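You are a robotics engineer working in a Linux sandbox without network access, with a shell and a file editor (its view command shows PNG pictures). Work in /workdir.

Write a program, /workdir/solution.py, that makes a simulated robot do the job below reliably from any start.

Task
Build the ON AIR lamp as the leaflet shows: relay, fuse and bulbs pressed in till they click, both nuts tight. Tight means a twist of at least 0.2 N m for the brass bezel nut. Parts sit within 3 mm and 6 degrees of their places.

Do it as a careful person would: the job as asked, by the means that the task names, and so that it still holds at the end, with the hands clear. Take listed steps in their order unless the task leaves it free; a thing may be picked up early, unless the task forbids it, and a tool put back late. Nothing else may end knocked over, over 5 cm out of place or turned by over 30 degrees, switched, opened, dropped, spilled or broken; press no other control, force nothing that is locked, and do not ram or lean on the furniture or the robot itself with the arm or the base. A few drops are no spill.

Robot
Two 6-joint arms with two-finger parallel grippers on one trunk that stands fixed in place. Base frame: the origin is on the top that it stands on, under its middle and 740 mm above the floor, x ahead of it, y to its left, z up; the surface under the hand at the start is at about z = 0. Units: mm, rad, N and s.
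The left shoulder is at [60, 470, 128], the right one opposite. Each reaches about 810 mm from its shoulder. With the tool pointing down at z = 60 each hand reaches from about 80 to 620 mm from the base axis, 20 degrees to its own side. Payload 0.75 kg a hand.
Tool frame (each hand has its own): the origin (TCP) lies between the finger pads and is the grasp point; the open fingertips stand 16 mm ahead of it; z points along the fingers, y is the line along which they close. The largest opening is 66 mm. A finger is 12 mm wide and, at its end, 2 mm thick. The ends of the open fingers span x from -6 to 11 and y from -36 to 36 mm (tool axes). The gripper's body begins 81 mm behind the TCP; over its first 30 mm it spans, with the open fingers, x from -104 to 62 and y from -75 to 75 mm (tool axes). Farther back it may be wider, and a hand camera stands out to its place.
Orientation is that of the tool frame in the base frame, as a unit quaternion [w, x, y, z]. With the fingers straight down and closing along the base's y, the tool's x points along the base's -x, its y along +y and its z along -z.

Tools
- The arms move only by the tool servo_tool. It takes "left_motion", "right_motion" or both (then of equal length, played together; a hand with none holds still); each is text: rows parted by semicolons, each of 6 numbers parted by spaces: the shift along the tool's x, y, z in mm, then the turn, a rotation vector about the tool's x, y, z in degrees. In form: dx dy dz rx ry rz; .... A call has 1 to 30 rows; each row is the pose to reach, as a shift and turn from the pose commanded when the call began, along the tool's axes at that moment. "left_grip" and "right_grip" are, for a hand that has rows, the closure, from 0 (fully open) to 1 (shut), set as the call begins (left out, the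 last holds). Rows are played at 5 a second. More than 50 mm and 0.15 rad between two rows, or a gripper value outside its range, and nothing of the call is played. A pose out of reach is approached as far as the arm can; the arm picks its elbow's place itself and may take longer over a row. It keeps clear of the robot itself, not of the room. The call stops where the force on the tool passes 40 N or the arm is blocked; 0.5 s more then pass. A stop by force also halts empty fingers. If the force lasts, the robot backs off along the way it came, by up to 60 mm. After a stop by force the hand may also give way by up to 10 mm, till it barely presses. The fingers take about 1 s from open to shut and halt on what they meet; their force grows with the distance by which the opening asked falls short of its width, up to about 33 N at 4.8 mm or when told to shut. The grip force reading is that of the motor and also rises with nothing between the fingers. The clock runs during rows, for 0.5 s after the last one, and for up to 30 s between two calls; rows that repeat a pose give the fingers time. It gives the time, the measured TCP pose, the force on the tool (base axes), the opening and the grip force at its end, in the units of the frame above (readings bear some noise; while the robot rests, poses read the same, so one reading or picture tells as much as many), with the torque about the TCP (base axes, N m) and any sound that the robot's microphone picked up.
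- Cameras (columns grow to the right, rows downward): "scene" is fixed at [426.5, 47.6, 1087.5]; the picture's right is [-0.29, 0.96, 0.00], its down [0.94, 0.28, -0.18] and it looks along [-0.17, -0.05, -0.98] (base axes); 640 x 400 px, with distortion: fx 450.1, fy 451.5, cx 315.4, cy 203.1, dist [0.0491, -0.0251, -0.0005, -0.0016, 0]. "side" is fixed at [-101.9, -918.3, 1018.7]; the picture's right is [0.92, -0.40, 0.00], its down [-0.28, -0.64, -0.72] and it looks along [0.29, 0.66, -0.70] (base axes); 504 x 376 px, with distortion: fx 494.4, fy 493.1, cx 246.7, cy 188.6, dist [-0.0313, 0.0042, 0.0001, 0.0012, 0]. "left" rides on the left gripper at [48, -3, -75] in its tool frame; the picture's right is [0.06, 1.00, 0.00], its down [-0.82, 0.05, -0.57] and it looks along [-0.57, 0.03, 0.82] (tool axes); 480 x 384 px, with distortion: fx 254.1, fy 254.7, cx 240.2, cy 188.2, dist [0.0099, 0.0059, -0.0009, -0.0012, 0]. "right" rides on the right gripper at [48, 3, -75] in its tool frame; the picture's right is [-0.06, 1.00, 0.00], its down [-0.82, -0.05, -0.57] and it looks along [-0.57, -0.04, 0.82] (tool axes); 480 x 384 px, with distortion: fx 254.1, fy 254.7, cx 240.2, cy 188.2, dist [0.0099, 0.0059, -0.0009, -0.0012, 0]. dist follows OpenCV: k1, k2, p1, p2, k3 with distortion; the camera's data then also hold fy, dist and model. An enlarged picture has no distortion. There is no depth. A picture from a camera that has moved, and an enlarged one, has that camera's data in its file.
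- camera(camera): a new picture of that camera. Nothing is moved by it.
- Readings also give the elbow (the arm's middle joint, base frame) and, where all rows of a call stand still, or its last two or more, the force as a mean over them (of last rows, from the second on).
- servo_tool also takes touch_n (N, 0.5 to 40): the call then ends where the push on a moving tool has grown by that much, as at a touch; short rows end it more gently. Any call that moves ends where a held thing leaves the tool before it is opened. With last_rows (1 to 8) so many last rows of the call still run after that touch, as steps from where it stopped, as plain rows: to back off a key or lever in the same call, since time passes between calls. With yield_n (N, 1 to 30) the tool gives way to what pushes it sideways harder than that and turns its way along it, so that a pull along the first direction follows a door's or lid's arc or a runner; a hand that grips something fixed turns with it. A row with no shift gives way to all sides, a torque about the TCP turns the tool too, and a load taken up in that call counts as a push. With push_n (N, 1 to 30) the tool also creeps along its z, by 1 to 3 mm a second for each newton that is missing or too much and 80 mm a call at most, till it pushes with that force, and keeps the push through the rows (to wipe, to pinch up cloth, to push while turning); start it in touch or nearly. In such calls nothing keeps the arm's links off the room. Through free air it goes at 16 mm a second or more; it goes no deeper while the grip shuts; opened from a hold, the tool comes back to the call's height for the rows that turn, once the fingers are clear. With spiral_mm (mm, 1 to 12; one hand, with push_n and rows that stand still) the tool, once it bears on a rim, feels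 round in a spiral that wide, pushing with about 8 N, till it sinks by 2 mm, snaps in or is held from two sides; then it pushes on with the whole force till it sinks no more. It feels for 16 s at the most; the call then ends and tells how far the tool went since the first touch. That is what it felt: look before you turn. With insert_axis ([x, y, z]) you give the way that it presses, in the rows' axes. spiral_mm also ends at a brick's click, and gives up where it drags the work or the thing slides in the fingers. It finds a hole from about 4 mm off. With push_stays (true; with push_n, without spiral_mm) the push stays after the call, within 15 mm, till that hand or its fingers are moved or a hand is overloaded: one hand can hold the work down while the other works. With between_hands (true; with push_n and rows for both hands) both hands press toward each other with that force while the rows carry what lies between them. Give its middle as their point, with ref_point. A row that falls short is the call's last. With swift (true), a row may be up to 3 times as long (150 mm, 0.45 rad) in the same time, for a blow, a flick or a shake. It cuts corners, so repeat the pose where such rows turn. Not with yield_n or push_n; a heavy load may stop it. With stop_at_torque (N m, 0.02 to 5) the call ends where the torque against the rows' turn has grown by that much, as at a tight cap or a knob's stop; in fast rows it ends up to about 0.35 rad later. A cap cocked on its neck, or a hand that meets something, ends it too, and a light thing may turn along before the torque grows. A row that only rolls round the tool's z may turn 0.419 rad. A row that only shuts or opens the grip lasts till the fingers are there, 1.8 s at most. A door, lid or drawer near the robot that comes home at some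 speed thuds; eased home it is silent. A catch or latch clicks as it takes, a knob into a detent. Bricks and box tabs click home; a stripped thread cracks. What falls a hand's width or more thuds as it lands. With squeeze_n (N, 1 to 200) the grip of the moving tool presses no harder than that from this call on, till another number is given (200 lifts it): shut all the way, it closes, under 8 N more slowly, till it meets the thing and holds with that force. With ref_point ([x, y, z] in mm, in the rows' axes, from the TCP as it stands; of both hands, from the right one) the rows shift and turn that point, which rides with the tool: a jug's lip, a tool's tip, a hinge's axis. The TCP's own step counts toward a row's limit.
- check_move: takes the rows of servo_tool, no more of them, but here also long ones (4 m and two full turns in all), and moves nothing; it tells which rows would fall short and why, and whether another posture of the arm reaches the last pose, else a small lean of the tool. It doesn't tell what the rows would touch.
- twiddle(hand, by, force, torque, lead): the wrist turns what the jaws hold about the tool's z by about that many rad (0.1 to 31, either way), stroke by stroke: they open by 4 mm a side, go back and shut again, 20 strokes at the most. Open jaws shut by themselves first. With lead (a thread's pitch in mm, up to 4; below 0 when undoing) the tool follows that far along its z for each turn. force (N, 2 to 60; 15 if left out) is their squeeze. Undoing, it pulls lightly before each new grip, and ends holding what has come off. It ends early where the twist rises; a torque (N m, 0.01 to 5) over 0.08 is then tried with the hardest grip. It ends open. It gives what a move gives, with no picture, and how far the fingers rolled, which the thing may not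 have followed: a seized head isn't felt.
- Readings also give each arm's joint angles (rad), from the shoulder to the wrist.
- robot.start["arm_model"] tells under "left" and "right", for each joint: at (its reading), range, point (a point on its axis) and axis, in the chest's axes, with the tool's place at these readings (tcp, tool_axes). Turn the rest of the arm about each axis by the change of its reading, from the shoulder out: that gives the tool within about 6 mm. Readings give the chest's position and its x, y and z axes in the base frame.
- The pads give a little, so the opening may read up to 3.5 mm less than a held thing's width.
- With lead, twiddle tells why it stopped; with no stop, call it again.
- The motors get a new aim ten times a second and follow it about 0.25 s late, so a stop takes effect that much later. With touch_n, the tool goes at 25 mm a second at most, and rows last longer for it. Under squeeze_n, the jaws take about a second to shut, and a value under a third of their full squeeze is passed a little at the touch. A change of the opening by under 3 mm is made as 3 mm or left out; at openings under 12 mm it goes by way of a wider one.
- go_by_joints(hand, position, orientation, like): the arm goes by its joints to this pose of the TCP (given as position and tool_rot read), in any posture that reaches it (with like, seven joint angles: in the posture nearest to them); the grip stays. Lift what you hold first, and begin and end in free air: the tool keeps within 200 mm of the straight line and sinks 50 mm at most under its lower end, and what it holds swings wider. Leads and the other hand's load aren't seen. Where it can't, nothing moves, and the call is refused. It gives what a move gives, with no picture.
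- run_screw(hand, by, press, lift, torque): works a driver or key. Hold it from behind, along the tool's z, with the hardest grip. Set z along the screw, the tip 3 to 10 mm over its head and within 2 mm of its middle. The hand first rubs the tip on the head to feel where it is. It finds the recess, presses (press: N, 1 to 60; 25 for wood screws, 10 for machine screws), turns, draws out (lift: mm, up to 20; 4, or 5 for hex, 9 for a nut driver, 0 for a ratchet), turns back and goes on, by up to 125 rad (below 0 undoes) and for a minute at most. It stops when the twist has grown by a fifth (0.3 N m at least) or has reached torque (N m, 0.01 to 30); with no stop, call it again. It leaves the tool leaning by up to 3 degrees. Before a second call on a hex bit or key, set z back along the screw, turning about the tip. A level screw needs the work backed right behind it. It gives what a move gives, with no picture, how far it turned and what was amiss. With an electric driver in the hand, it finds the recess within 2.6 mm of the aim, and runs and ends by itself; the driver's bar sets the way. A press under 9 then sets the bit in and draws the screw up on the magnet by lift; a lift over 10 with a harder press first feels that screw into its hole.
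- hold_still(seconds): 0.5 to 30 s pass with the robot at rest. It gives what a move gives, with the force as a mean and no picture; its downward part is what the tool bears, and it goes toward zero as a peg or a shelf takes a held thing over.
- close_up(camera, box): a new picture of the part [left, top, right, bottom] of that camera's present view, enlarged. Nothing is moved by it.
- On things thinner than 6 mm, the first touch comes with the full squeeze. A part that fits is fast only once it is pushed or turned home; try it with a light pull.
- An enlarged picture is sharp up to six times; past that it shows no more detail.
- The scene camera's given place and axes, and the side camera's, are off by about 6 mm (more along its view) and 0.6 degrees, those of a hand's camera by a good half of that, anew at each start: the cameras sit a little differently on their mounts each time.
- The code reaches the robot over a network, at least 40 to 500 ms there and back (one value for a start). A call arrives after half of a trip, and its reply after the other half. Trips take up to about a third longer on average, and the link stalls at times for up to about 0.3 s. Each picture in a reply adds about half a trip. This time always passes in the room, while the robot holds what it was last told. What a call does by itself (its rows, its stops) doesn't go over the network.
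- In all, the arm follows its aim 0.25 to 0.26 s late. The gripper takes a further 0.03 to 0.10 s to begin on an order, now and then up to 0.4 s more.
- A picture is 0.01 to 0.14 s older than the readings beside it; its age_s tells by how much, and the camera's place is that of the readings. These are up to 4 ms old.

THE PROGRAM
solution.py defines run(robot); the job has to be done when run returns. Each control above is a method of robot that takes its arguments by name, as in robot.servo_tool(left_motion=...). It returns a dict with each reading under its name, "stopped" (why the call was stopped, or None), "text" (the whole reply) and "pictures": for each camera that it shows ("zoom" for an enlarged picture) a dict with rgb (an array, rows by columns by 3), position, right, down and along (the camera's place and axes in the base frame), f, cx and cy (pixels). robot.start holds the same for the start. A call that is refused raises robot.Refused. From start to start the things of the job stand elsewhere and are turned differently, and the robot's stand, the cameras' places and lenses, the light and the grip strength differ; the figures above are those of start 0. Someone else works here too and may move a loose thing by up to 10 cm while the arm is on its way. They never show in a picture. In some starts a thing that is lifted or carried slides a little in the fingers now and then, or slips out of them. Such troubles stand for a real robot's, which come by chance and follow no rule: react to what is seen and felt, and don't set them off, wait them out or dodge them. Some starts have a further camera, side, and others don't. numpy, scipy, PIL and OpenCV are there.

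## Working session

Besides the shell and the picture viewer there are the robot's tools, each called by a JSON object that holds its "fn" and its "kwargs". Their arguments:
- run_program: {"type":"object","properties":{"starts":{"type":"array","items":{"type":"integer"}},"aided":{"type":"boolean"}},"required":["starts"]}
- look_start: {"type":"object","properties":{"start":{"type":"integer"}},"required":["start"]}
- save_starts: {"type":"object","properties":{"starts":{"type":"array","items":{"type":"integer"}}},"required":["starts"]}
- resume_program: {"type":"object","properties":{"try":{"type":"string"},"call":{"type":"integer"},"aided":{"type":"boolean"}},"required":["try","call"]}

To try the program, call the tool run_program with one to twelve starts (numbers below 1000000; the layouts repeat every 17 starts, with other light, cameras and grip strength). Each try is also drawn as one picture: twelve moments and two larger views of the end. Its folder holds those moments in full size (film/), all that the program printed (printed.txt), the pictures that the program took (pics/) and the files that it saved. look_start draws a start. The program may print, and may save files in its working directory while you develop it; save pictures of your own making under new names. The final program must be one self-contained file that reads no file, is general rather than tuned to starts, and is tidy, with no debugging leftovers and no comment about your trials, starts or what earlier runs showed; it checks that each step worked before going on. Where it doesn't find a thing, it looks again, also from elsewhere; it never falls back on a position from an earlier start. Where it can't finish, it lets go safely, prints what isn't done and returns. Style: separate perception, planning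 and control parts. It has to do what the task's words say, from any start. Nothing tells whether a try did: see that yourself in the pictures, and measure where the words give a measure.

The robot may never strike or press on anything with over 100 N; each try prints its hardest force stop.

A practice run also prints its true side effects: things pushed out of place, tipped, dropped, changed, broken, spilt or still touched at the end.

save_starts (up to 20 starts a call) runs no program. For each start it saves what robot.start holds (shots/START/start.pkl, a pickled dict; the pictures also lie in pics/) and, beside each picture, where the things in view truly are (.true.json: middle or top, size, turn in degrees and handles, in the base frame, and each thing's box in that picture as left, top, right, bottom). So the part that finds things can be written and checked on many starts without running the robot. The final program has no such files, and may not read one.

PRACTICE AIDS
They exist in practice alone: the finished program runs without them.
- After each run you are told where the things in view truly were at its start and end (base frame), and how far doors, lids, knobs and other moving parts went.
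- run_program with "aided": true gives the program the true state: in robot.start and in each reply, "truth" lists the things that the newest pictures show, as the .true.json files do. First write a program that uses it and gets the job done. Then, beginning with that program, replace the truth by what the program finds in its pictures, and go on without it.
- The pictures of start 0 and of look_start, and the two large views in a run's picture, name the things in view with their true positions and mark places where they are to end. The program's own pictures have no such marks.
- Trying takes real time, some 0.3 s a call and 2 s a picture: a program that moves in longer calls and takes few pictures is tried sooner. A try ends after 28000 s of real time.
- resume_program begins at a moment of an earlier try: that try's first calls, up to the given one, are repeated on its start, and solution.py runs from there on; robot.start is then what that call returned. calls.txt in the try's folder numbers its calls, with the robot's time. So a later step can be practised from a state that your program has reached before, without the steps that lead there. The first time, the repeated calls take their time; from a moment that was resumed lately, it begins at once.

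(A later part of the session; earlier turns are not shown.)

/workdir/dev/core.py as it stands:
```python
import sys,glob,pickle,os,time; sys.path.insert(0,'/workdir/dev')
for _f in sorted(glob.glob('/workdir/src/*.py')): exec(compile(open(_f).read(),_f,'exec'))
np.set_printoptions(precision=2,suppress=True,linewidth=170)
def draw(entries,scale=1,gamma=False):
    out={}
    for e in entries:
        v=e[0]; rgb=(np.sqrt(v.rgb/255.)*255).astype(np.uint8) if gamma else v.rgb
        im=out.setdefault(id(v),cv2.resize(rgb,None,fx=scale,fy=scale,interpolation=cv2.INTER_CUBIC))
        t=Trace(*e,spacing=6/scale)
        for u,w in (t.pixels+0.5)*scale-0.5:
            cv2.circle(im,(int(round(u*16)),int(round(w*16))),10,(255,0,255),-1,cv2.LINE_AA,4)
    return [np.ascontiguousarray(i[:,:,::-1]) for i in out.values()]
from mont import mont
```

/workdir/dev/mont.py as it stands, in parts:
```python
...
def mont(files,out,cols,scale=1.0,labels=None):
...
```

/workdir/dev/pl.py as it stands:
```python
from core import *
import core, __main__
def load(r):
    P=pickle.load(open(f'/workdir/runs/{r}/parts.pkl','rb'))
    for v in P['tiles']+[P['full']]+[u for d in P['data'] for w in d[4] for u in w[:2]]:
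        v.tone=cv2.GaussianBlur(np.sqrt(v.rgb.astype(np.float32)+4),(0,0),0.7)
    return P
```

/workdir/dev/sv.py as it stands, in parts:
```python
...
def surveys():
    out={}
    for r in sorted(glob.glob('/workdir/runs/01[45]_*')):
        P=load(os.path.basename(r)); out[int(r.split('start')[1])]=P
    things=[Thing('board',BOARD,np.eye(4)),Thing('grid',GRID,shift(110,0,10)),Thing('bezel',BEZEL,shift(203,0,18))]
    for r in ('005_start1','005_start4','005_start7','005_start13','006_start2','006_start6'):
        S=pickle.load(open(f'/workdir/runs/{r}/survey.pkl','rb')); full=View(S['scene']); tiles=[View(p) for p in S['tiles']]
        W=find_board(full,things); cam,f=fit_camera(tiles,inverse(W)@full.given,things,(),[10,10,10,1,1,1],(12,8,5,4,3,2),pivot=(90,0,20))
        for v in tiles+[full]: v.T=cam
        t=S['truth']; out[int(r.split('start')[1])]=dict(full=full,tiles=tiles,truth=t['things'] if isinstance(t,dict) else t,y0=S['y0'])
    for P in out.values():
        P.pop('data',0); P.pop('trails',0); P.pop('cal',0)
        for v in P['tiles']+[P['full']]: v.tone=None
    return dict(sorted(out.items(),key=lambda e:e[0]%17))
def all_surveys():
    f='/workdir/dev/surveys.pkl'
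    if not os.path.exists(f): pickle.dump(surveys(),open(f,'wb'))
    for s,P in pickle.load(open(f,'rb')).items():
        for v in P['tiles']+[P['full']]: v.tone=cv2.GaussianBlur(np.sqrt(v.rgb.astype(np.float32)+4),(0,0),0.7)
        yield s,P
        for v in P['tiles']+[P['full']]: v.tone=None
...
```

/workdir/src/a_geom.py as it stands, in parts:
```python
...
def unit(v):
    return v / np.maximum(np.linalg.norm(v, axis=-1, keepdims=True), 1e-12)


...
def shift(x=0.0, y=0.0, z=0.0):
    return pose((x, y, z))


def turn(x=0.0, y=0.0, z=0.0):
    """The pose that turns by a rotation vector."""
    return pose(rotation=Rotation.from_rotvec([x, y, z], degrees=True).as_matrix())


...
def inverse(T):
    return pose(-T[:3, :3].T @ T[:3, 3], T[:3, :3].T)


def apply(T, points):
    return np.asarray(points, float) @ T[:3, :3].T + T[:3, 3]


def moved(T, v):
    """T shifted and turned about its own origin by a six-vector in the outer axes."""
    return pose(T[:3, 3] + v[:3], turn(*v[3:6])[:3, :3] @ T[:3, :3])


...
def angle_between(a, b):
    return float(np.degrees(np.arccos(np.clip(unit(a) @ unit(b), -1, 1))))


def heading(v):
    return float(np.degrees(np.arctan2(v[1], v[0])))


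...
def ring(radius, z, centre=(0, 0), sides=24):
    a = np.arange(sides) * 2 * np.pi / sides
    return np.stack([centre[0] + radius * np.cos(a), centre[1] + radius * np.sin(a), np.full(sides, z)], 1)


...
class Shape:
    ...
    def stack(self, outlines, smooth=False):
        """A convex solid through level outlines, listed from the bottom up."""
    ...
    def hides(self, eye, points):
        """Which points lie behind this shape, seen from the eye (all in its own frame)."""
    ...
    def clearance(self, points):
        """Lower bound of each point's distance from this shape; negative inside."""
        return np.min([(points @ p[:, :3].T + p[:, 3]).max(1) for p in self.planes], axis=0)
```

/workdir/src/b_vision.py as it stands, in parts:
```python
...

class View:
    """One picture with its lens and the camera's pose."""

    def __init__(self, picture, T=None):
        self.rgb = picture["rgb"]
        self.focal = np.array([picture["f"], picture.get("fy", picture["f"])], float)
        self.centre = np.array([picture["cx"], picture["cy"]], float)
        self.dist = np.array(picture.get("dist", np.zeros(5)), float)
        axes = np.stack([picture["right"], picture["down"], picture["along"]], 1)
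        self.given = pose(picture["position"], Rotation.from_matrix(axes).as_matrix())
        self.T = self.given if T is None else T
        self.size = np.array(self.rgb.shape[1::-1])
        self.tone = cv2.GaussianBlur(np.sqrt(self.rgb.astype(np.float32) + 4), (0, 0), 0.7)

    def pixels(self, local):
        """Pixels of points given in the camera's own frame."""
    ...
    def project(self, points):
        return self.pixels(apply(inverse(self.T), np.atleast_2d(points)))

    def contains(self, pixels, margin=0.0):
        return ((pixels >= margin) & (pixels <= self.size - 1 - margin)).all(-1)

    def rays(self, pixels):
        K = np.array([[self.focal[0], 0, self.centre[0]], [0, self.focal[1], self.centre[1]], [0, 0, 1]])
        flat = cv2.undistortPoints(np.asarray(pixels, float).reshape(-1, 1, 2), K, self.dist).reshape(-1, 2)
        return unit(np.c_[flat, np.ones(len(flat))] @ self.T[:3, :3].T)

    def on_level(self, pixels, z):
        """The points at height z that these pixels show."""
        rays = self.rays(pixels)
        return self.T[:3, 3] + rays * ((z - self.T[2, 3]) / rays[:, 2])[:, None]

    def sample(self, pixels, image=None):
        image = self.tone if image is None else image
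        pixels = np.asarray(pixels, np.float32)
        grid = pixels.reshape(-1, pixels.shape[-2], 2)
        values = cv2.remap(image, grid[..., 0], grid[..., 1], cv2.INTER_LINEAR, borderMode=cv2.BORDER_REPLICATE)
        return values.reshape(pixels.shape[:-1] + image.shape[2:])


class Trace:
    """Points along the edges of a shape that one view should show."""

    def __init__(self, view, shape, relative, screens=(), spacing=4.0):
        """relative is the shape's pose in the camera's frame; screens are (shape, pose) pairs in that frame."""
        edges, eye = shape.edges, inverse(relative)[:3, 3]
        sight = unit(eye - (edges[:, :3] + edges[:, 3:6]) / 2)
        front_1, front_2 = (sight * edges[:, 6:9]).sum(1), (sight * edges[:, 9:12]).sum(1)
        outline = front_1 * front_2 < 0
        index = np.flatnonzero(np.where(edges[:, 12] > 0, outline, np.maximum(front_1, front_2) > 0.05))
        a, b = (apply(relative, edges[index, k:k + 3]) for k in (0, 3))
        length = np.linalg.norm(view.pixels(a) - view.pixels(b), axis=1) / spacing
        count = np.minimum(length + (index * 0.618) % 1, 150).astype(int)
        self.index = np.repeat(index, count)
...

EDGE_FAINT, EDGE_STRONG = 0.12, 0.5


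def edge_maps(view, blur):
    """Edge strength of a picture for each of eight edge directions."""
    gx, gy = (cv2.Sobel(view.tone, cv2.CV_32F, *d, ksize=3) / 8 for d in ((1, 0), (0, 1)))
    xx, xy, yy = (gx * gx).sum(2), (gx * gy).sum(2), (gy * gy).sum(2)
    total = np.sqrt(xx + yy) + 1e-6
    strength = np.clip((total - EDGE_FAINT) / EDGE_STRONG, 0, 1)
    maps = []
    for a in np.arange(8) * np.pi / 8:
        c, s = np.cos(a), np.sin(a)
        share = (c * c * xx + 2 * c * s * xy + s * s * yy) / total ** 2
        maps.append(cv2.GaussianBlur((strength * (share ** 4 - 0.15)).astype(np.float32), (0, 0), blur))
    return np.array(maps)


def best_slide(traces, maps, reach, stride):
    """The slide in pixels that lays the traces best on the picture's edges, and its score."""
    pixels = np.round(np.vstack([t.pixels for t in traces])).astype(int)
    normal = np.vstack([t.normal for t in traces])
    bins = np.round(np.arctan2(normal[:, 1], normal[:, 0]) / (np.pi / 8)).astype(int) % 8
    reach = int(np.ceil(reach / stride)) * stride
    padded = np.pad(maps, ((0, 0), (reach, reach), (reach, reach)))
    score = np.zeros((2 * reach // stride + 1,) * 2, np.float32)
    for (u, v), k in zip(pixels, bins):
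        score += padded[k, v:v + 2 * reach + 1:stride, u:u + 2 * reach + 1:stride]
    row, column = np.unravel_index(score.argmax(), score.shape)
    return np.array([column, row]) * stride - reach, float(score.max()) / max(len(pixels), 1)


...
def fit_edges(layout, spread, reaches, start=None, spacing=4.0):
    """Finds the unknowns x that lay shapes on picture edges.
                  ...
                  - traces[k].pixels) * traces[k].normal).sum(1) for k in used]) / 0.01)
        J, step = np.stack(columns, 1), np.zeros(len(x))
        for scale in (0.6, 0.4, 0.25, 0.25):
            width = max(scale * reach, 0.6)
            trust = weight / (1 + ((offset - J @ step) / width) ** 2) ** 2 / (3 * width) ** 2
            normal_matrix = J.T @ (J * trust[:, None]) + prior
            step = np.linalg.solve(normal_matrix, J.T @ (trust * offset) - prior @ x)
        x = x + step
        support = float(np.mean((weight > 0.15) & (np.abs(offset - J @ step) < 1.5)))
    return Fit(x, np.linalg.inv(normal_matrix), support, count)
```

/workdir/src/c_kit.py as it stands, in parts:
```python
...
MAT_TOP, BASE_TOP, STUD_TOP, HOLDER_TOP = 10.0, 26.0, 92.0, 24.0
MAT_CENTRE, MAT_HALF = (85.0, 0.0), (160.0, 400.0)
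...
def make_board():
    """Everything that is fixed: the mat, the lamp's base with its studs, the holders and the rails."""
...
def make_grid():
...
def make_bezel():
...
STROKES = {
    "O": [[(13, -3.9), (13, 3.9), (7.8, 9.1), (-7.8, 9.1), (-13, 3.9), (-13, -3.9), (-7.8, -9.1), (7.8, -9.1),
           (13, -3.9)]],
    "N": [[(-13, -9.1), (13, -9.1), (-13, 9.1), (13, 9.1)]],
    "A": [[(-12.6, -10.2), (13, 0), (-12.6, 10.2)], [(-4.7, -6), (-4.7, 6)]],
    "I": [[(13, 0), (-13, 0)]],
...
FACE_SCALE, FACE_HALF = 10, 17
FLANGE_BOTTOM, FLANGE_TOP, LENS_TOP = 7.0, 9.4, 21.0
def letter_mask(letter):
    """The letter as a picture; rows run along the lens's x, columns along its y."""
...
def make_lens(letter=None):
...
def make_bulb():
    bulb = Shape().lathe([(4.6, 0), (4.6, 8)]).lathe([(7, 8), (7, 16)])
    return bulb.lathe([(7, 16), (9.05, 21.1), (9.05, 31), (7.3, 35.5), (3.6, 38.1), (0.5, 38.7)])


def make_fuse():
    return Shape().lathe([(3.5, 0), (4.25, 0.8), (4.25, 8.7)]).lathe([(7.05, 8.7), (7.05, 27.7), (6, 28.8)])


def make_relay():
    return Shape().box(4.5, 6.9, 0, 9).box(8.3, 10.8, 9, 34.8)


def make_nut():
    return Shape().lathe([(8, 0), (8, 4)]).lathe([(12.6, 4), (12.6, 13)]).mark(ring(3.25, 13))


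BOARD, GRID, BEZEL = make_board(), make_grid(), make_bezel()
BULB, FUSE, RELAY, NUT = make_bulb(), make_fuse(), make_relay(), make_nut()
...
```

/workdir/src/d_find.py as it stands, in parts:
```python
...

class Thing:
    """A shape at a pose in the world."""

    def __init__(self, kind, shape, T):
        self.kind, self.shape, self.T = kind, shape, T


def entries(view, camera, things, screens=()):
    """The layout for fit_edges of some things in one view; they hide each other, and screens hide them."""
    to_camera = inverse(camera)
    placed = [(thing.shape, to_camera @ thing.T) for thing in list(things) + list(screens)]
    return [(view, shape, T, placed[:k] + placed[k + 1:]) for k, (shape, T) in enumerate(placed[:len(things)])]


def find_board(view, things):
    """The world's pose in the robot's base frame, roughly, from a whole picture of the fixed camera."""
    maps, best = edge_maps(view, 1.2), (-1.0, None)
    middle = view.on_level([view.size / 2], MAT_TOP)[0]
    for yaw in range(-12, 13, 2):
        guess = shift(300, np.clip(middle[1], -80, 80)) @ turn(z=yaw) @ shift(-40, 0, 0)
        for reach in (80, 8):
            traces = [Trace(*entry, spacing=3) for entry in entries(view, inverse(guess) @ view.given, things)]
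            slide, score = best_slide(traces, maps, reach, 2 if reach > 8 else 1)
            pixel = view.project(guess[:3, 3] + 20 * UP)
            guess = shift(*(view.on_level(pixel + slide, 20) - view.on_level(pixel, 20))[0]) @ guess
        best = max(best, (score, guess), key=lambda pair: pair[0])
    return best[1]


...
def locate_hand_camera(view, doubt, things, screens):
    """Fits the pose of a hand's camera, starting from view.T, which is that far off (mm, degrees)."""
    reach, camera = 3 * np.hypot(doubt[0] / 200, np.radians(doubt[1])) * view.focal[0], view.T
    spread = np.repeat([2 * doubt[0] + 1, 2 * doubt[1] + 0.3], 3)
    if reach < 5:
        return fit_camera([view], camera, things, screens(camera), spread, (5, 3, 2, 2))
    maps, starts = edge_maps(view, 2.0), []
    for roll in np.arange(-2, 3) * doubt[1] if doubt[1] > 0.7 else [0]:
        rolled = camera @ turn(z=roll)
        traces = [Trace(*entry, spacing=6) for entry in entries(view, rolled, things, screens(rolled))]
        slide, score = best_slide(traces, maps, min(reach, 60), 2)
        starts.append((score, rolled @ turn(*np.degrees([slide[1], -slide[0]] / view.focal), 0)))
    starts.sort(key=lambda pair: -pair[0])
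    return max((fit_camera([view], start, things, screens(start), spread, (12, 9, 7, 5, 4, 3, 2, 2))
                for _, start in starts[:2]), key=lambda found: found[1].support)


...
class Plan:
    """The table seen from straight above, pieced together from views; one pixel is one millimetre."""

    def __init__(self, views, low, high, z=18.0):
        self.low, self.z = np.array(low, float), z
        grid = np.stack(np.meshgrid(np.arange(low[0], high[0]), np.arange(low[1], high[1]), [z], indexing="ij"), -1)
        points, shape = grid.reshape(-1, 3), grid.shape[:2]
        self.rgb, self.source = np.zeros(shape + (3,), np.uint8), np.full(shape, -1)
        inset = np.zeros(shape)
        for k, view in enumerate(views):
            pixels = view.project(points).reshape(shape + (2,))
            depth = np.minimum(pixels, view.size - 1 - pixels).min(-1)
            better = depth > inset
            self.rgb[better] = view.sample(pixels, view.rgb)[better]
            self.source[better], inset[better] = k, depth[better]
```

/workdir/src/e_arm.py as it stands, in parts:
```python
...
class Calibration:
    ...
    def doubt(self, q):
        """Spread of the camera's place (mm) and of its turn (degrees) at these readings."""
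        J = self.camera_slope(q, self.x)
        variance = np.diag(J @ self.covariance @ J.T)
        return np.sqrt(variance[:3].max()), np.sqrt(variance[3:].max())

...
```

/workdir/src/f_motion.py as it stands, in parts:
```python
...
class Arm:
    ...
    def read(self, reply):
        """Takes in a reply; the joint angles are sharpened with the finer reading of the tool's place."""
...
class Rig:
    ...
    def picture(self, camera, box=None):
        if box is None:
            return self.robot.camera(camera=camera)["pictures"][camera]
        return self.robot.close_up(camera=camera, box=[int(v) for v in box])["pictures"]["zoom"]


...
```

View /workdir/view/a.png

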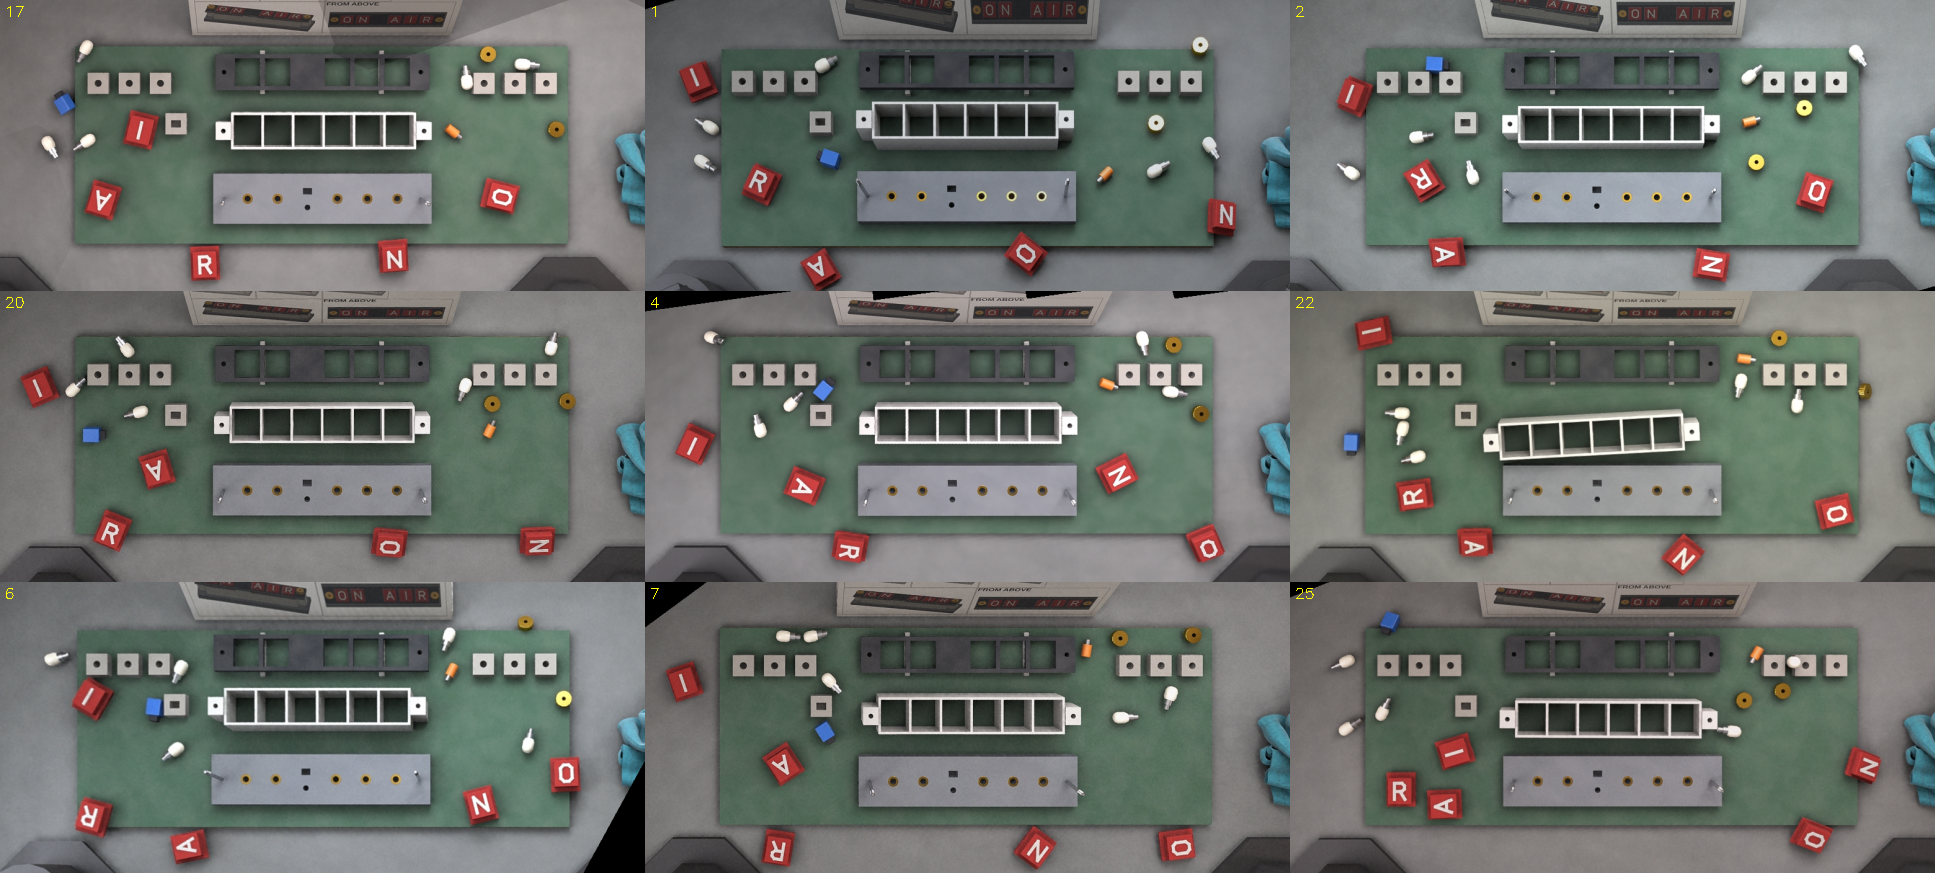

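View /workdir/view/b.png

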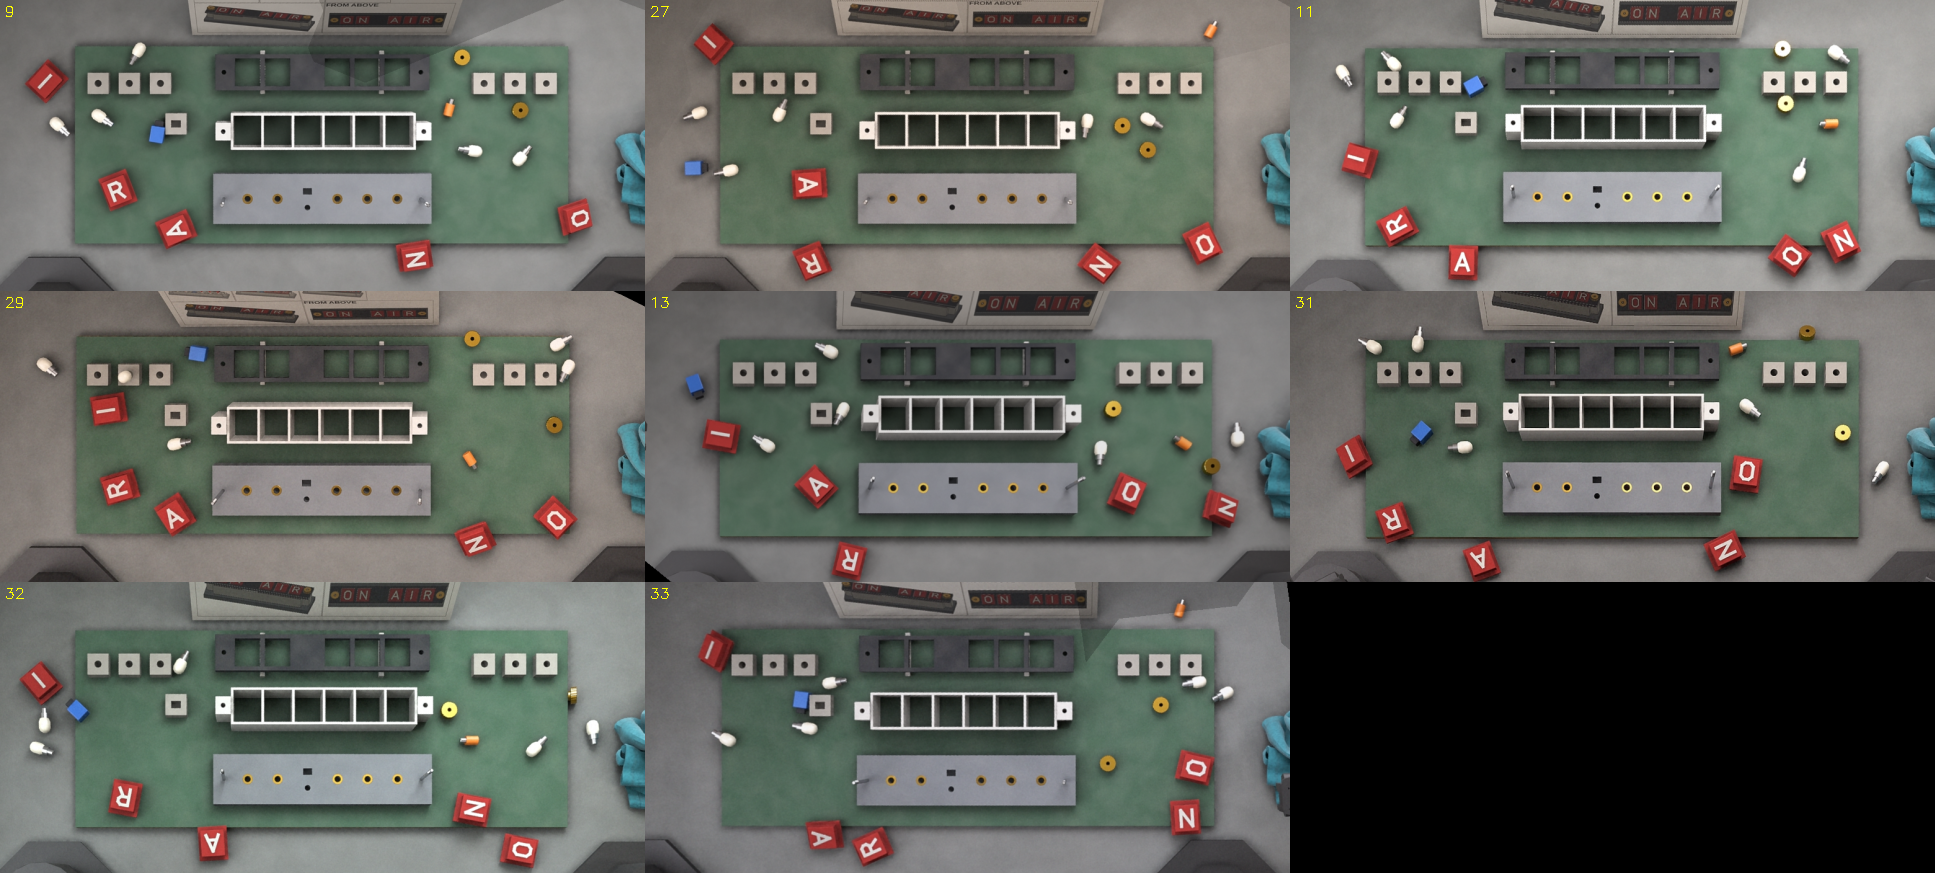

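```bash
cd /workdir; python3 - <<'E'
p='/workdir/src/c_kit.py'; s=open(p).read()
a=s.index("BOARD, GRID, BEZEL = make_board()")
s=s[:a]+'''class Kind:
    """A kind of part. Its frame lies at the end that goes in first, with z up when it is fitted."""

    def __init__(self, name, shape, count, middle, colours=(), rests=(), period=360.0):
        """middle is the height of its body's middle; rests are (turn, height of that middle) as it may lie."""
        self.name, self.shape, self.count, self.middle = name, shape, count, middle
        self.colours, self.rests, self.period = colours, rests, period


BOARD = Kind("board", make_board(), 1, 20.0)
GRID = Kind("grid", make_grid(), 1, 20.0, period=180.0)
BEZEL = Kind("bezel", make_bezel(), 1, 4.0)
BULB = Kind("bulb", make_bulb(), 5, 26.5, ("white",), [(turn(y=90), 9), (turn(), 28)], 0.0)
FUSE = Kind("fuse", make_fuse(), 1, 19.0, ("orange",), [(turn(y=90), 7), (turn(), 19), (turn(y=180), 10)], 0.0)
RELAY = Kind("relay", make_relay(), 1, 22.0, ("blue",),
             [(turn(y=90), 8.5), (turn(x=90), 11), (turn(), 22), (turn(y=180), 13)], 180.0)
NUT = Kind("nut", make_nut(), 2, 8.5, ("brass", "white"),
           [(turn(), 8.5), (turn(y=180), 4.5), (turn(y=70), 10), (turn(y=35), 8)], 0.0)
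LENS = Kind("lens", make_lens(), 5, 15.0, ("red",), [(turn(), 15)], 180.0)
LETTERED = {letter: make_lens(letter) for letter in STROKES}
LETTER_MASKS = {letter: letter_mask(letter) for letter in STROKES}


def ground(point):
    """The height of the table, the mat or the lamp's base under a point."""
    if abs(point[0]) < 40 and abs(point[1]) < 175:
        return BASE_TOP
    return MAT_TOP if (np.abs(np.asarray(point[:2]) - MAT_CENTRE) < MAT_HALF).all() else 0.0
'''
open(p,'w').write(s)

p='/workdir/src/d_find.py'; s=open(p).read()
a=s.index("class Thing:"); b=s.index("def entries(")
s=s[:a]+'''class Thing:
    """One part, or the board, at a pose in the world."""

    def __init__(self, kind, T, letter=None):
        self.kind, self.T, self.letter, self.fitted = kind, T, letter, False

    def __str__(self):
        return f"{self.kind.name} {self.letter}" if self.letter else self.kind.name

    @property
    def shape(self):
        return LETTERED[self.letter] if self.letter else self.kind.shape

    @property
    def middle(self):
        return self.T[:3, 3] + self.kind.middle * self.T[:3, 2]

    def at(self, T):
        return Thing(self.kind, T, self.letter)


'''+s[b:]
s=s.replace('''    def __init__(self, views, low, high, z=18.0):
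        self.low, self.z = np.array(low, float), z
''','''    def __init__(self, views, low, high, z=18.0):
        self.views, self.low, self.z = views, np.array(low, float), z
''')
s+='''        self.level = float(np.median(self.rgb[self.source >= 0][:, 1])) if (self.source >= 0).any() else 1.0

    def spots(self, kind):
        """Places that have a kind's colour, the likeliest first, each with the view that shows it."""
        found = []
        for colour in kind.colours:
            mask = coloured(self.rgb, colour, self.level).astype(np.uint8)
            if kind in (NUT, LENS):
                mask = without_holes(mask, 900 if kind is LENS else 90)
            depth = cv2.GaussianBlur(cv2.distanceTransform(mask, cv2.DIST_L2, 5), (0, 0), 1.5)
            least, most = {LENS: (12, 60), NUT: (2.2 if colour == "brass" else 8, 15)}.get(kind, (3.5, 14))
            merit = depth
            if colour == "white":
                merit = cv2.GaussianBlur(self.rgb.min(2) * mask.astype(np.float32), (0, 0), 4) / 255
            peaks = (merit >= cv2.dilate(merit, np.ones((15, 15)))) & (depth > least) & (depth < most)
            found += [(merit[i, j], np.r_[self.low + (i, j), self.z], self.views[self.source[i, j]])
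                      for i, j in np.argwhere(peaks)]
        return [spot[1:] for spot in sorted(found, key=lambda spot: -spot[0])]


def without_holes(mask, largest):
    count, labels, stats, _ = cv2.connectedComponentsWithStats(1 - mask, connectivity=4)
    return mask | (stats[:, cv2.CC_STAT_AREA] < largest)[labels].astype(np.uint8)


def coloured(rgb, colour, level):
    """Which pixels have this colour; level is the brightness of the ground in that picture."""
    r, g, b = np.moveaxis(rgb.astype(np.float32) + 3, -1, 0)
    return {"red": lambda: (r > 2.1 * g) & (r > 2.0 * b) & (g < 1.45 * b),
            "orange": lambda: (r > 1.35 * g) & (g > 1.35 * b) & (r > 2.2 * b),
            "brass": lambda: (r > 0.9 * g) & (r < 1.65 * g) & (g > 1.4 * b),
            "blue": lambda: (b > 1.6 * r) & (b > 1.3 * g),
            "white": lambda: np.minimum(np.minimum(r, g), 1.1 * b) > min(1.3 * level, 215)}[colour]()


def colour_share(thing, view, screens=()):
    """How much of a part's body shows its colour in this view."""
    corners = thing.shape.corners[-1]
    middle = corners.mean(0)
    inside = np.vstack([middle + share * (corners - middle) for share in (0.5, 0.65, 0.8)])
    points = apply(thing.T, inside)
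    pixels = view.project(points)
    keep = view.contains(pixels)
    for screen in screens:
        to_screen = inverse(screen.T)
        keep &= ~screen.shape.hides(apply(to_screen, view.T[:3, 3]), apply(to_screen, points))
    if keep.sum() < 4:
        return 0.0
    rgb = view.sample(pixels[keep][None], view.rgb)[0]
    return float(np.any([coloured(rgb, colour, view.level) for colour in thing.kind.colours], 0).mean())


def near(things, point, distance=70.0):
    """The things that may reach to within about this distance of a point."""
    return [thing for thing in things
            if thing.shape.clearance(apply(inverse(thing.T), [point]))[0] < distance]


def fit_thing(thing, views, screens, doubt, slide=False):
    """The part as the views show it, starting from a pose that is this far off (mm, mm in height, degrees)."""
    pivot = thing.T @ shift(z=thing.kind.middle)
    scale = views[0].focal[0] / np.linalg.norm(pivot[:3, 3] - views[0].T[:3, 3])

    def placed(x):
        return thing.at(moved(pivot, x) @ shift(z=-thing.kind.middle))

    def layout(x):
        return [entries(view, view.T, [placed(x)], view.screens + screens)[0] for view in views]
    start = np.zeros(6)
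    if slide:
        trace = Trace(*layout(start)[0])
        if len(trace):
            pixel, view = views[0].project(pivot[:3, 3]), views[0]
            offset = best_slide([trace], view.edge_maps(min(0.7 * scale, 2.5)), 2 * doubt[0] * scale, 1 + (scale > 2))[0]
            start[:3] = unit(view.rays(pixel + offset))[0] * np.linalg.norm(pivot[:3, 3] - view.T[:3, 3]) \\
                + view.T[:3, 3] - pivot[:3, 3]
    last = max(2.0, 0.7 * scale)
    reaches = np.geomspace(max(min(doubt[0] + 0.12 * doubt[2], 4.0) * scale, 1.5 * last), last, 6)
    fit = fit_edges(layout, [doubt[0], doubt[0], doubt[1], *[doubt[2]] * 3], reaches, start, max(2.5, scale))
    return placed(fit.x), fit


def read_letter(lens, view):
    """The lens with its letter, turned so that the letter's top points along its x; and how well that matches."""
    steps = np.arange(-FACE_HALF, FACE_HALF + 0.1, 1.0)
    face = np.stack(np.meshgrid(steps, steps, [LENS_TOP], indexing="ij"), -1).reshape(-1, 3)
    options = []
    for quarter in range(4):
        T = lens.T @ turn(z=90 * quarter)
        white = view.sample(view.project(apply(T, face))[None], view.rgb)[0][:, 1].astype(float)
        for letter, mask in LETTER_MASKS.items():
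            print_ = cv2.blur(mask.astype(np.float32), (25, 25))[::FACE_SCALE, ::FACE_SCALE].ravel()
            options.append((float(np.corrcoef(white + 1e-6 * print_, print_)[0, 1]), Thing(LENS, T, letter)))
    match, lens = max(options, key=lambda option: option[0])
    return lens, match


def recognise(kind, point, view, others):
    """The part of this kind that best explains a coloured spot, and a score from 0 to 1."""
    screens, ray = near(others, point), view.project(point)
    scale = view.focal[0] / np.linalg.norm(point - view.T[:3, 3])
    maps, starts = view.edge_maps(min(0.9 * scale, 2.5)), []
    for rest, height in kind.rests:
        middle = view.on_level(ray, ground(point) + height)[0]
        upright = abs(rest[2, 2]) > 0.99
        options = []
        for yaw in np.arange(0, max(kind.period, 1) if upright else 360, 12.0):
            thing = Thing(kind, shift(*middle) @ turn(z=yaw) @ rest @ shift(z=-kind.middle))
            trace = Trace(*entries(view, view.T, [thing], view.screens)[0], spacing=max(2.5, scale))
            if len(trace) > 10:
                slide, score = best_slide([trace], maps, 5 * scale, 1 + (scale > 2))
                options.append((score, thing.at(shift(*(view.on_level(ray + slide, middle[2])[0] - middle)) @ thing.T)))
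        starts += [thing for _, thing in sorted(options, key=lambda option: -option[0])[:3]]
    best = (None, 0.0)
    for start in starts:
        thing, fit = fit_thing(start, [view], screens, (2.0, 2.5, 12.0))
        match = 1.0
        if kind is LENS:
            thing, match = read_letter(thing, view)
            thing, fit = fit_thing(thing, [view], screens, (1.5, 2.5, 8.0))
            thing, match = read_letter(thing, view)
        share = colour_share(thing, view, view.screens + screens)
        length = fit.count * max(2.5, scale) / scale
        score = fit.support * min(share / (0.35 if kind is LENS else 0.75), 1) * min(match / 0.8, 1) * length / (length + 12)
        if score > best[1]:
            best = (thing, score)
    return best


def find_parts(plan, known, wanted, least=0.5):
    """The loose parts in a plan; wanted gives for each kind how many are missing among the known things."""
    found = []
    for kind in (LENS, RELAY, FUSE, NUT, BULB):
        options, tried = [], []
        for point, view in plan.spots(kind):
            if sum(score > least + 0.12 for _, score in options) >= wanted[kind] or len(tried) > 24:
                break
            taken = [thing for thing in known + found + [thing for thing, score in options if score > least]
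                     if thing.kind is not BOARD]
            if any(np.linalg.norm(point - other) < 6 for other in tried) or any(
                    thing.shape.hides(apply(inverse(thing.T), view.T[:3, 3]),
                                      apply(inverse(thing.T), view.on_level(view.project(point), -5)))[0]
                    for thing in taken):
                continue
            tried.append(point)
            options.append(recognise(kind, point, view, known + found))
            if DEBUG: print("   spot", kind.name, point.round(), round(options[-1][1], 2))  # DEV
        chosen = []
        for thing, score in sorted(options, key=lambda option: -option[1]):
            if score > least and len(chosen) < wanted[kind] and not any(
                    np.linalg.norm(thing.middle - other.middle) < 12 or thing.letter and thing.letter == other.letter
                    for other in chosen + found + [other for other in known if other.kind.colours]):
                thing.score = score  # DEV
                chosen.append(thing)
        found += chosen
    return found


def find_frame(thing, whole, tiles, screens):
    """The grid or the bezel, looked for where it was and then all around; and the fit's support."""
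    def refined(start):
        shown = [view for view in tiles if view.contains(view.project(apply(start.T, start.shape.corners[0]))).any()]
        return fit_thing(start, shown or [whole], screens, (4.0, 4.0, 2.0))
    found, fit = refined(thing)
    if fit.support < 0.8:
        maps, starts = whole.edge_maps(1.0), []
        scale = whole.focal[0] / np.linalg.norm(thing.middle - whole.T[:3, 3])
        for yaw in np.arange(-45, 46, 1.5):
            start = thing.at(shift(*thing.T[:3, 3]) @ turn(z=heading(thing.T[:3, 0]) + yaw))
            slide, score = best_slide([Trace(*entries(whole, whole.T, [start])[0], spacing=3)], maps, 130 * scale, 1)
            pixel, z = whole.project(start.middle), start.middle[2]
            starts.append((score, start.at(shift(*(whole.on_level(pixel + slide, z)[0] - start.middle)) @ start.T)))
        starts = [start for _, start in sorted(starts, key=lambda pair: -pair[0])[:3]]
        starts += [start.at(start.T @ turn(z=180)) for start in starts if start.kind.period > 180]
        found, fit = max([(found, fit)] + [refined(start) for start in starts], key=lambda pair: pair[1].support)
    return found, fit.support
DEBUG = False  # DEV
'''
open(p,'w').write(s)

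p='/workdir/src/b_vision.py'; s=open(p).read()
s=s.replace('''        self.tone = cv2.GaussianBlur(np.sqrt(self.rgb.astype(np.float32) + 4), (0, 0), 0.7)
''','''        self.tone = cv2.GaussianBlur(np.sqrt(self.rgb.astype(np.float32) + 4), (0, 0), 0.7)
        self.level, self.screens, self._maps = float(np.median(self.rgb[..., 1])), [], {}
''')
a=s.index("def edge_maps(view, blur):"); b=s.index("def best_slide(")
s=s[:a]+s[b:]
s=s.replace('''        return values.reshape(pixels.shape[:-1] + image.shape[2:])
''','''        return values.reshape(pixels.shape[:-1] + image.shape[2:])

    def edge_maps(self, blur):
        """Edge strength for each of eight edge directions."""
        blur = round(2 * blur) / 2
        if blur not in self._maps:
            gx, gy = (cv2.Sobel(self.tone, cv2.CV_32F, *d, ksize=3) / 8 for d in ((1, 0), (0, 1)))
            xx, xy, yy = (gx * gx).sum(2), (gx * gy).sum(2), (gy * gy).sum(2)
            total = np.sqrt(xx + yy) + 1e-6
            strength = np.clip((total - EDGE_FAINT) / EDGE_STRONG, 0, 1)
            shares = [(c * c * xx + 2 * c * s * xy + s * s * yy) / total ** 2
                      for c, s, _ in ring(1, 0, sides=16)[:8]]
            self._maps[blur] = np.array([cv2.GaussianBlur((strength * (share ** 4 - 0.15)).astype(np.float32),
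                                                          (0, 0), max(blur, 0.5)) for share in shares])
        return self._maps[blur]
''')
s=s.replace('''    padded = np.pad(maps, ((0, 0), (reach, reach), (reach, reach)))
    score = np.zeros((2 * reach // stride + 1,) * 2, np.float32)
    for (u, v), k in zip(pixels, bins):
''','''    if not len(pixels):
        return np.zeros(2), 0.0
    low, high = pixels.min(0) - reach, pixels.max(0) + reach + 1
    size, inner = np.array(maps.shape[:0:-1]), np.maximum(low, 0)
    padded = np.pad(maps[:, inner[1]:high[1], inner[0]:high[0]],
                    [(0, 0)] + [(inner[k] - low[k], max(high[k] - size[k], 0)) for k in (1, 0)])
    score = np.zeros((2 * reach // stride + 1,) * 2, np.float32)
    for (u, v), k in zip(pixels - pixels.min(0), bins):
''').replace("float(score.max()) / max(len(pixels), 1)","float(score.max()) / len(pixels)")
s=s.replace("np.abs(offset - J @ step) < 1.5","np.abs(offset - J @ step) < max(0.55 * reach, 1.2)")
s=s.replace('''EDGE_FAINT, EDGE_STRONG = 0.12, 0.5


''','').replace("class View:","EDGE_FAINT, EDGE_STRONG = 0.12, 0.5\n\n\nclass View:")
open(p,'w').write(s)
p='/workdir/src/d_find.py'; s=open(p).read()
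s=s.replace("edge_maps(view, 1.2)","view.edge_maps(1.0)").replace("edge_maps(view, 2.0)","view.edge_maps(2.0)")
open(p,'w').write(s)
p='/workdir/dev/sv.py'; s=open(p).read()
s=s.replace("for v in P['tiles']+[P['full']]: v.tone=cv2.GaussianBlur(np.sqrt(v.rgb.astype(np.float32)+4),(0,0),0.7)","for v in P['tiles']+[P['full']]: revive(v)").replace("        for v in P['tiles']+[P['full']]: v.tone=None\nif","        for v in P['tiles']+[P['full']]: v.tone=None; v._maps={}\nif")
open(p,'w').write(s)
p='/workdir/dev/pl.py'; s=open(p).read()
s=s.replace("        v.tone=cv2.GaussianBlur(np.sqrt(v.rgb.astype(np.float32)+4),(0,0),0.7)","        revive(v)")+'''
def revive(v):
    v.tone=cv2.GaussianBlur(np.sqrt(v.rgb.astype(np.float32)+4),(0,0),0.7); v._maps={}
    if not hasattr(v,'screens'): v.screens=[]; v.level=float(np.median(v.rgb[...,1]))
'''
open(p,'w').write(s)
E
cat > dev/det1.py <<'E'
from sv import *
def detect(P):
    full,tiles=P['full'],P['tiles']; board=Thing(BOARD,np.eye(4))
    grid,sg=find_frame(Thing(GRID,shift(110,0,10)),full,tiles,[board]); bez,sb=find_frame(Thing(BEZEL,shift(203,0,18)),full,tiles,[board,grid])
    plan=Plan(tiles,(-150,-520),(320,520))
    for v in tiles: v.level=plan.level
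    return [board,grid,bez],find_parts(plan,[board,grid,bez],{k:k.count for k in (LENS,RELAY,FUSE,NUT,BULB)}),(sg,sb)
if __name__=='__main__':
  sel=[int(a) for a in sys.argv[1:]]; core.DEBUG=bool(sel); out={}
  for s,P in all_surveys():
    if sel and s not in sel: continue
    t=time.time(); known,parts,sup=detect(P); line=[]
    for th in parts:
        c=apply(th.T,[0,0,th.shape.corners[-1][:,2].max()/2])
        tr=min([x for x in P['truth'] if th.kind.name in x['name']],key=lambda x:np.linalg.norm(np.array(x['centre'])-[260,P['y0'],0]-c))
        e=np.linalg.norm(np.array(tr['centre'])-[260,P['y0'],0]-c); tilt=angle_between(th.T[:3,2],UP)
        line.append(f"{th.letter or th.kind.name[0]}{th.score*100:.0f}"+(f"[e{e:.0f}]" if e>3.5 else '')+(f"[t{tilt:.0f}/{tr['tilt']}]" if min(abs(tilt-tr['tilt']),abs(180-tilt-tr['tilt']) if 70<tilt<110 else 999)>12 else ''))
    print(s,len(parts),'%.2f %.2f'%sup,' '.join(line),'%.0fs'%(time.time()-t))
    out[s]=(P['y0'],[(t.kind.name,t.T,t.letter) for t in known+parts])
  if not sel: pickle.dump(out,open('dev/layouts.pkl','wb'))
E
python3 dev/det1.py
```

```text
17 14 0.94 0.99 O98 R96 I94 A91 N88[e6] r79[e5] f81 n91 n85 b88 b86 b85 b80 b79 5s
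1 12 1.00 0.98 O98[e4] I95 R91 A91 r94 n68[e724][t39/0] n62[e10][t73/0] b87 b86 b83 b82 b57[e31] 11s
2 13 0.99 0.98 R96 A95[e7] O92 N92 I82[e7] r86 n90 n89 b87 b82 b80 b78 b78 6s
20 12 1.00 0.97 I97 R95 A95 r90 f86 n92 n91 b91 b90 b86 b86[e11] b84 5s
4 12 1.00 0.95 A97 I94 N91 O90[e7] r94 n93 n92 b83 b82 b78 b75[e8][t6/116] b74 6s
22 12 1.00 0.95 N96[e5] O94 I94[e8] R89 r91 n89 n82[e4] b86 b85 b83 b81 b81 6s
6 13 0.99 0.99 I97 N96 R95 O94 A87 r93 n88 n82 b85 b84 b82 b75[e43] b68[e66] 8s
7 14 0.99 1.00 A97 I95 N95 O95 R95 r84 f88 n93 n92 b91 b85 b85 b84 b80 5s
25 14 0.99 0.97 A91 I91 O89[e7] R88 N56[e9] r74[e9][t94/115] f61[e79] n91 n61[e86][t69/0] b90 b78 b78 b69 b68[e39][t94/0] 13s
9 13 1.00 0.99 N97[e6] I93 R92 A92 r88 f79 n89 n84 b86 b83 b80 b79 b78 5s
27 13 0.93 0.99 N95[e5] A94 O91 R91[e6] I78[e8] r93 n84 n84 b89 b86 b85 b79 b78 4s
11 14 1.00 1.00 N96 A94 R93 O90[e7] I77[e9][t5/17] r92 f62[e10][t176/90] n63[e86][t33/0] n62[e98][t35/0] b92 b85 b84 b81 b62[e128] 9s
29 13 1.00 0.99 A94 I92 R92 O90 r91 f88 n92 n91 b86 b84 b82 b80 b75[e4] 6s
13 14 0.99 0.98 R94 A92 O89 I84 N58[e8] r89 f82 n89 n86 b83 b81 b80 b78 b61[e14][t5/90] 10s
31 14 1.00 0.99 A97 N97[e5] I94[e7] O93 R90 r94 f83 n92 n83 b89 b85 b84 b80 b74[e12][t2/90] 6s
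32 13 1.00 0.99 I97 A97 O93 R90 N90 r93 n90 n75[e7] b90 b87 b86 b75 b65 7s
33 13 1.00 0.98 N94 R93 O93 A92[e6] r92 f80[e8] n90 n89 b88 b86 b84 b82 b76 5s
```

```bash
cd /workdir; cat > dev/t3.py <<'E'
from sv import *
ims=[]
for s,P in all_surveys():
    plan=Plan(P['tiles'],(-150,-520),(320,520)); line=[]
    for name in ('fuse','nut','lens'):
        for t in [t for t in P['truth'] if name in t['name']][:2 if name=='nut' else 1]:
            c=np.array(t['centre'])-[260,P['y0'],0]; v=P['full']; p=v.on_level(v.project(c+[0,0,5]),18)[0]; i,j=(p[:2]-plan.low).astype(int); r={'fuse':3,'nut':8,'lens':18}[name]
            line.append(name[0]+str(np.median(plan.rgb[i-r:i+r,j-r:j+r].reshape(-1,3),0).astype(int)))
    print(s,plan.level,' '.join(line))
    if s in (1,22,6,11):
        m=np.zeros_like(plan.rgb)
        for c,col in (('white',(255,255,255)),('red',(255,0,0)),('brass',(255,255,0)),('orange',(255,0,255)),('blue',(0,0,255))): m[coloured(plan.rgb,c,plan.level)]=col
        ims.append(m[::-1,::-1,::-1])
mont(ims,'view/a.png',2,0.8)
E
python3 dev/t3.py
```

```text
17 117.0 f[255 167  83] n[149 107  35] n[205 155  53] l[212  70  68]
1 100.0 f[213 138  78] n[217 221 216] n[217 221 215] l[151  50  50]
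2 127.0 f[254 185 113] n[254 254 150] n[254 234 106] l[216  78  77]
20 108.0 f[243 155  78] n[131  94  28] n[149 110  34] l[162  55  53]
4 121.0 f[255 179 102] n[121  87  26] n[166 121  40] l[184  61  61]
22 123.0 f[254 174  93] n[192 147  46] n[103  82  32] l[210  74  68]
6 121.0 f[255 183 117] n[167 132  49] n[254 250 135] l[202  72  72]
7 105.0 f[248 156  84] n[150 109  34] n[128  89  26] l[182  60  58]
25 105.0 f[239 149  76] n[157 113  36] n[141 100  31] l[164  55  53]
9 116.0 f[255 174  96] n[214 165  57] n[159 118  38] l[184  62  60]
27 113.0 f[252 150  72] n[195 142  45] n[177 128  39] l[204  68  62]
11 132.0 f[254 179  96] n[254 254 190] n[255 254 253] l[199  69  66]
29 113.0 f[251 159  81] n[193 140  44] n[153 107  32] l[198  65  60]
13 103.0 f[228 146  78] n[216 173  67] n[111  81  25] l[180  62  60]
31 105.0 f[242 149  83] n[135  99  34] n[248 233 130] l[191  64  61]
32 122.0 f[253 178  98] n[254 254 133] n[143 140 115] l[200  72  68]
33 104.0 f[210 116  54] n[179 138  47] n[199 155  55] l[187  65  65]
```

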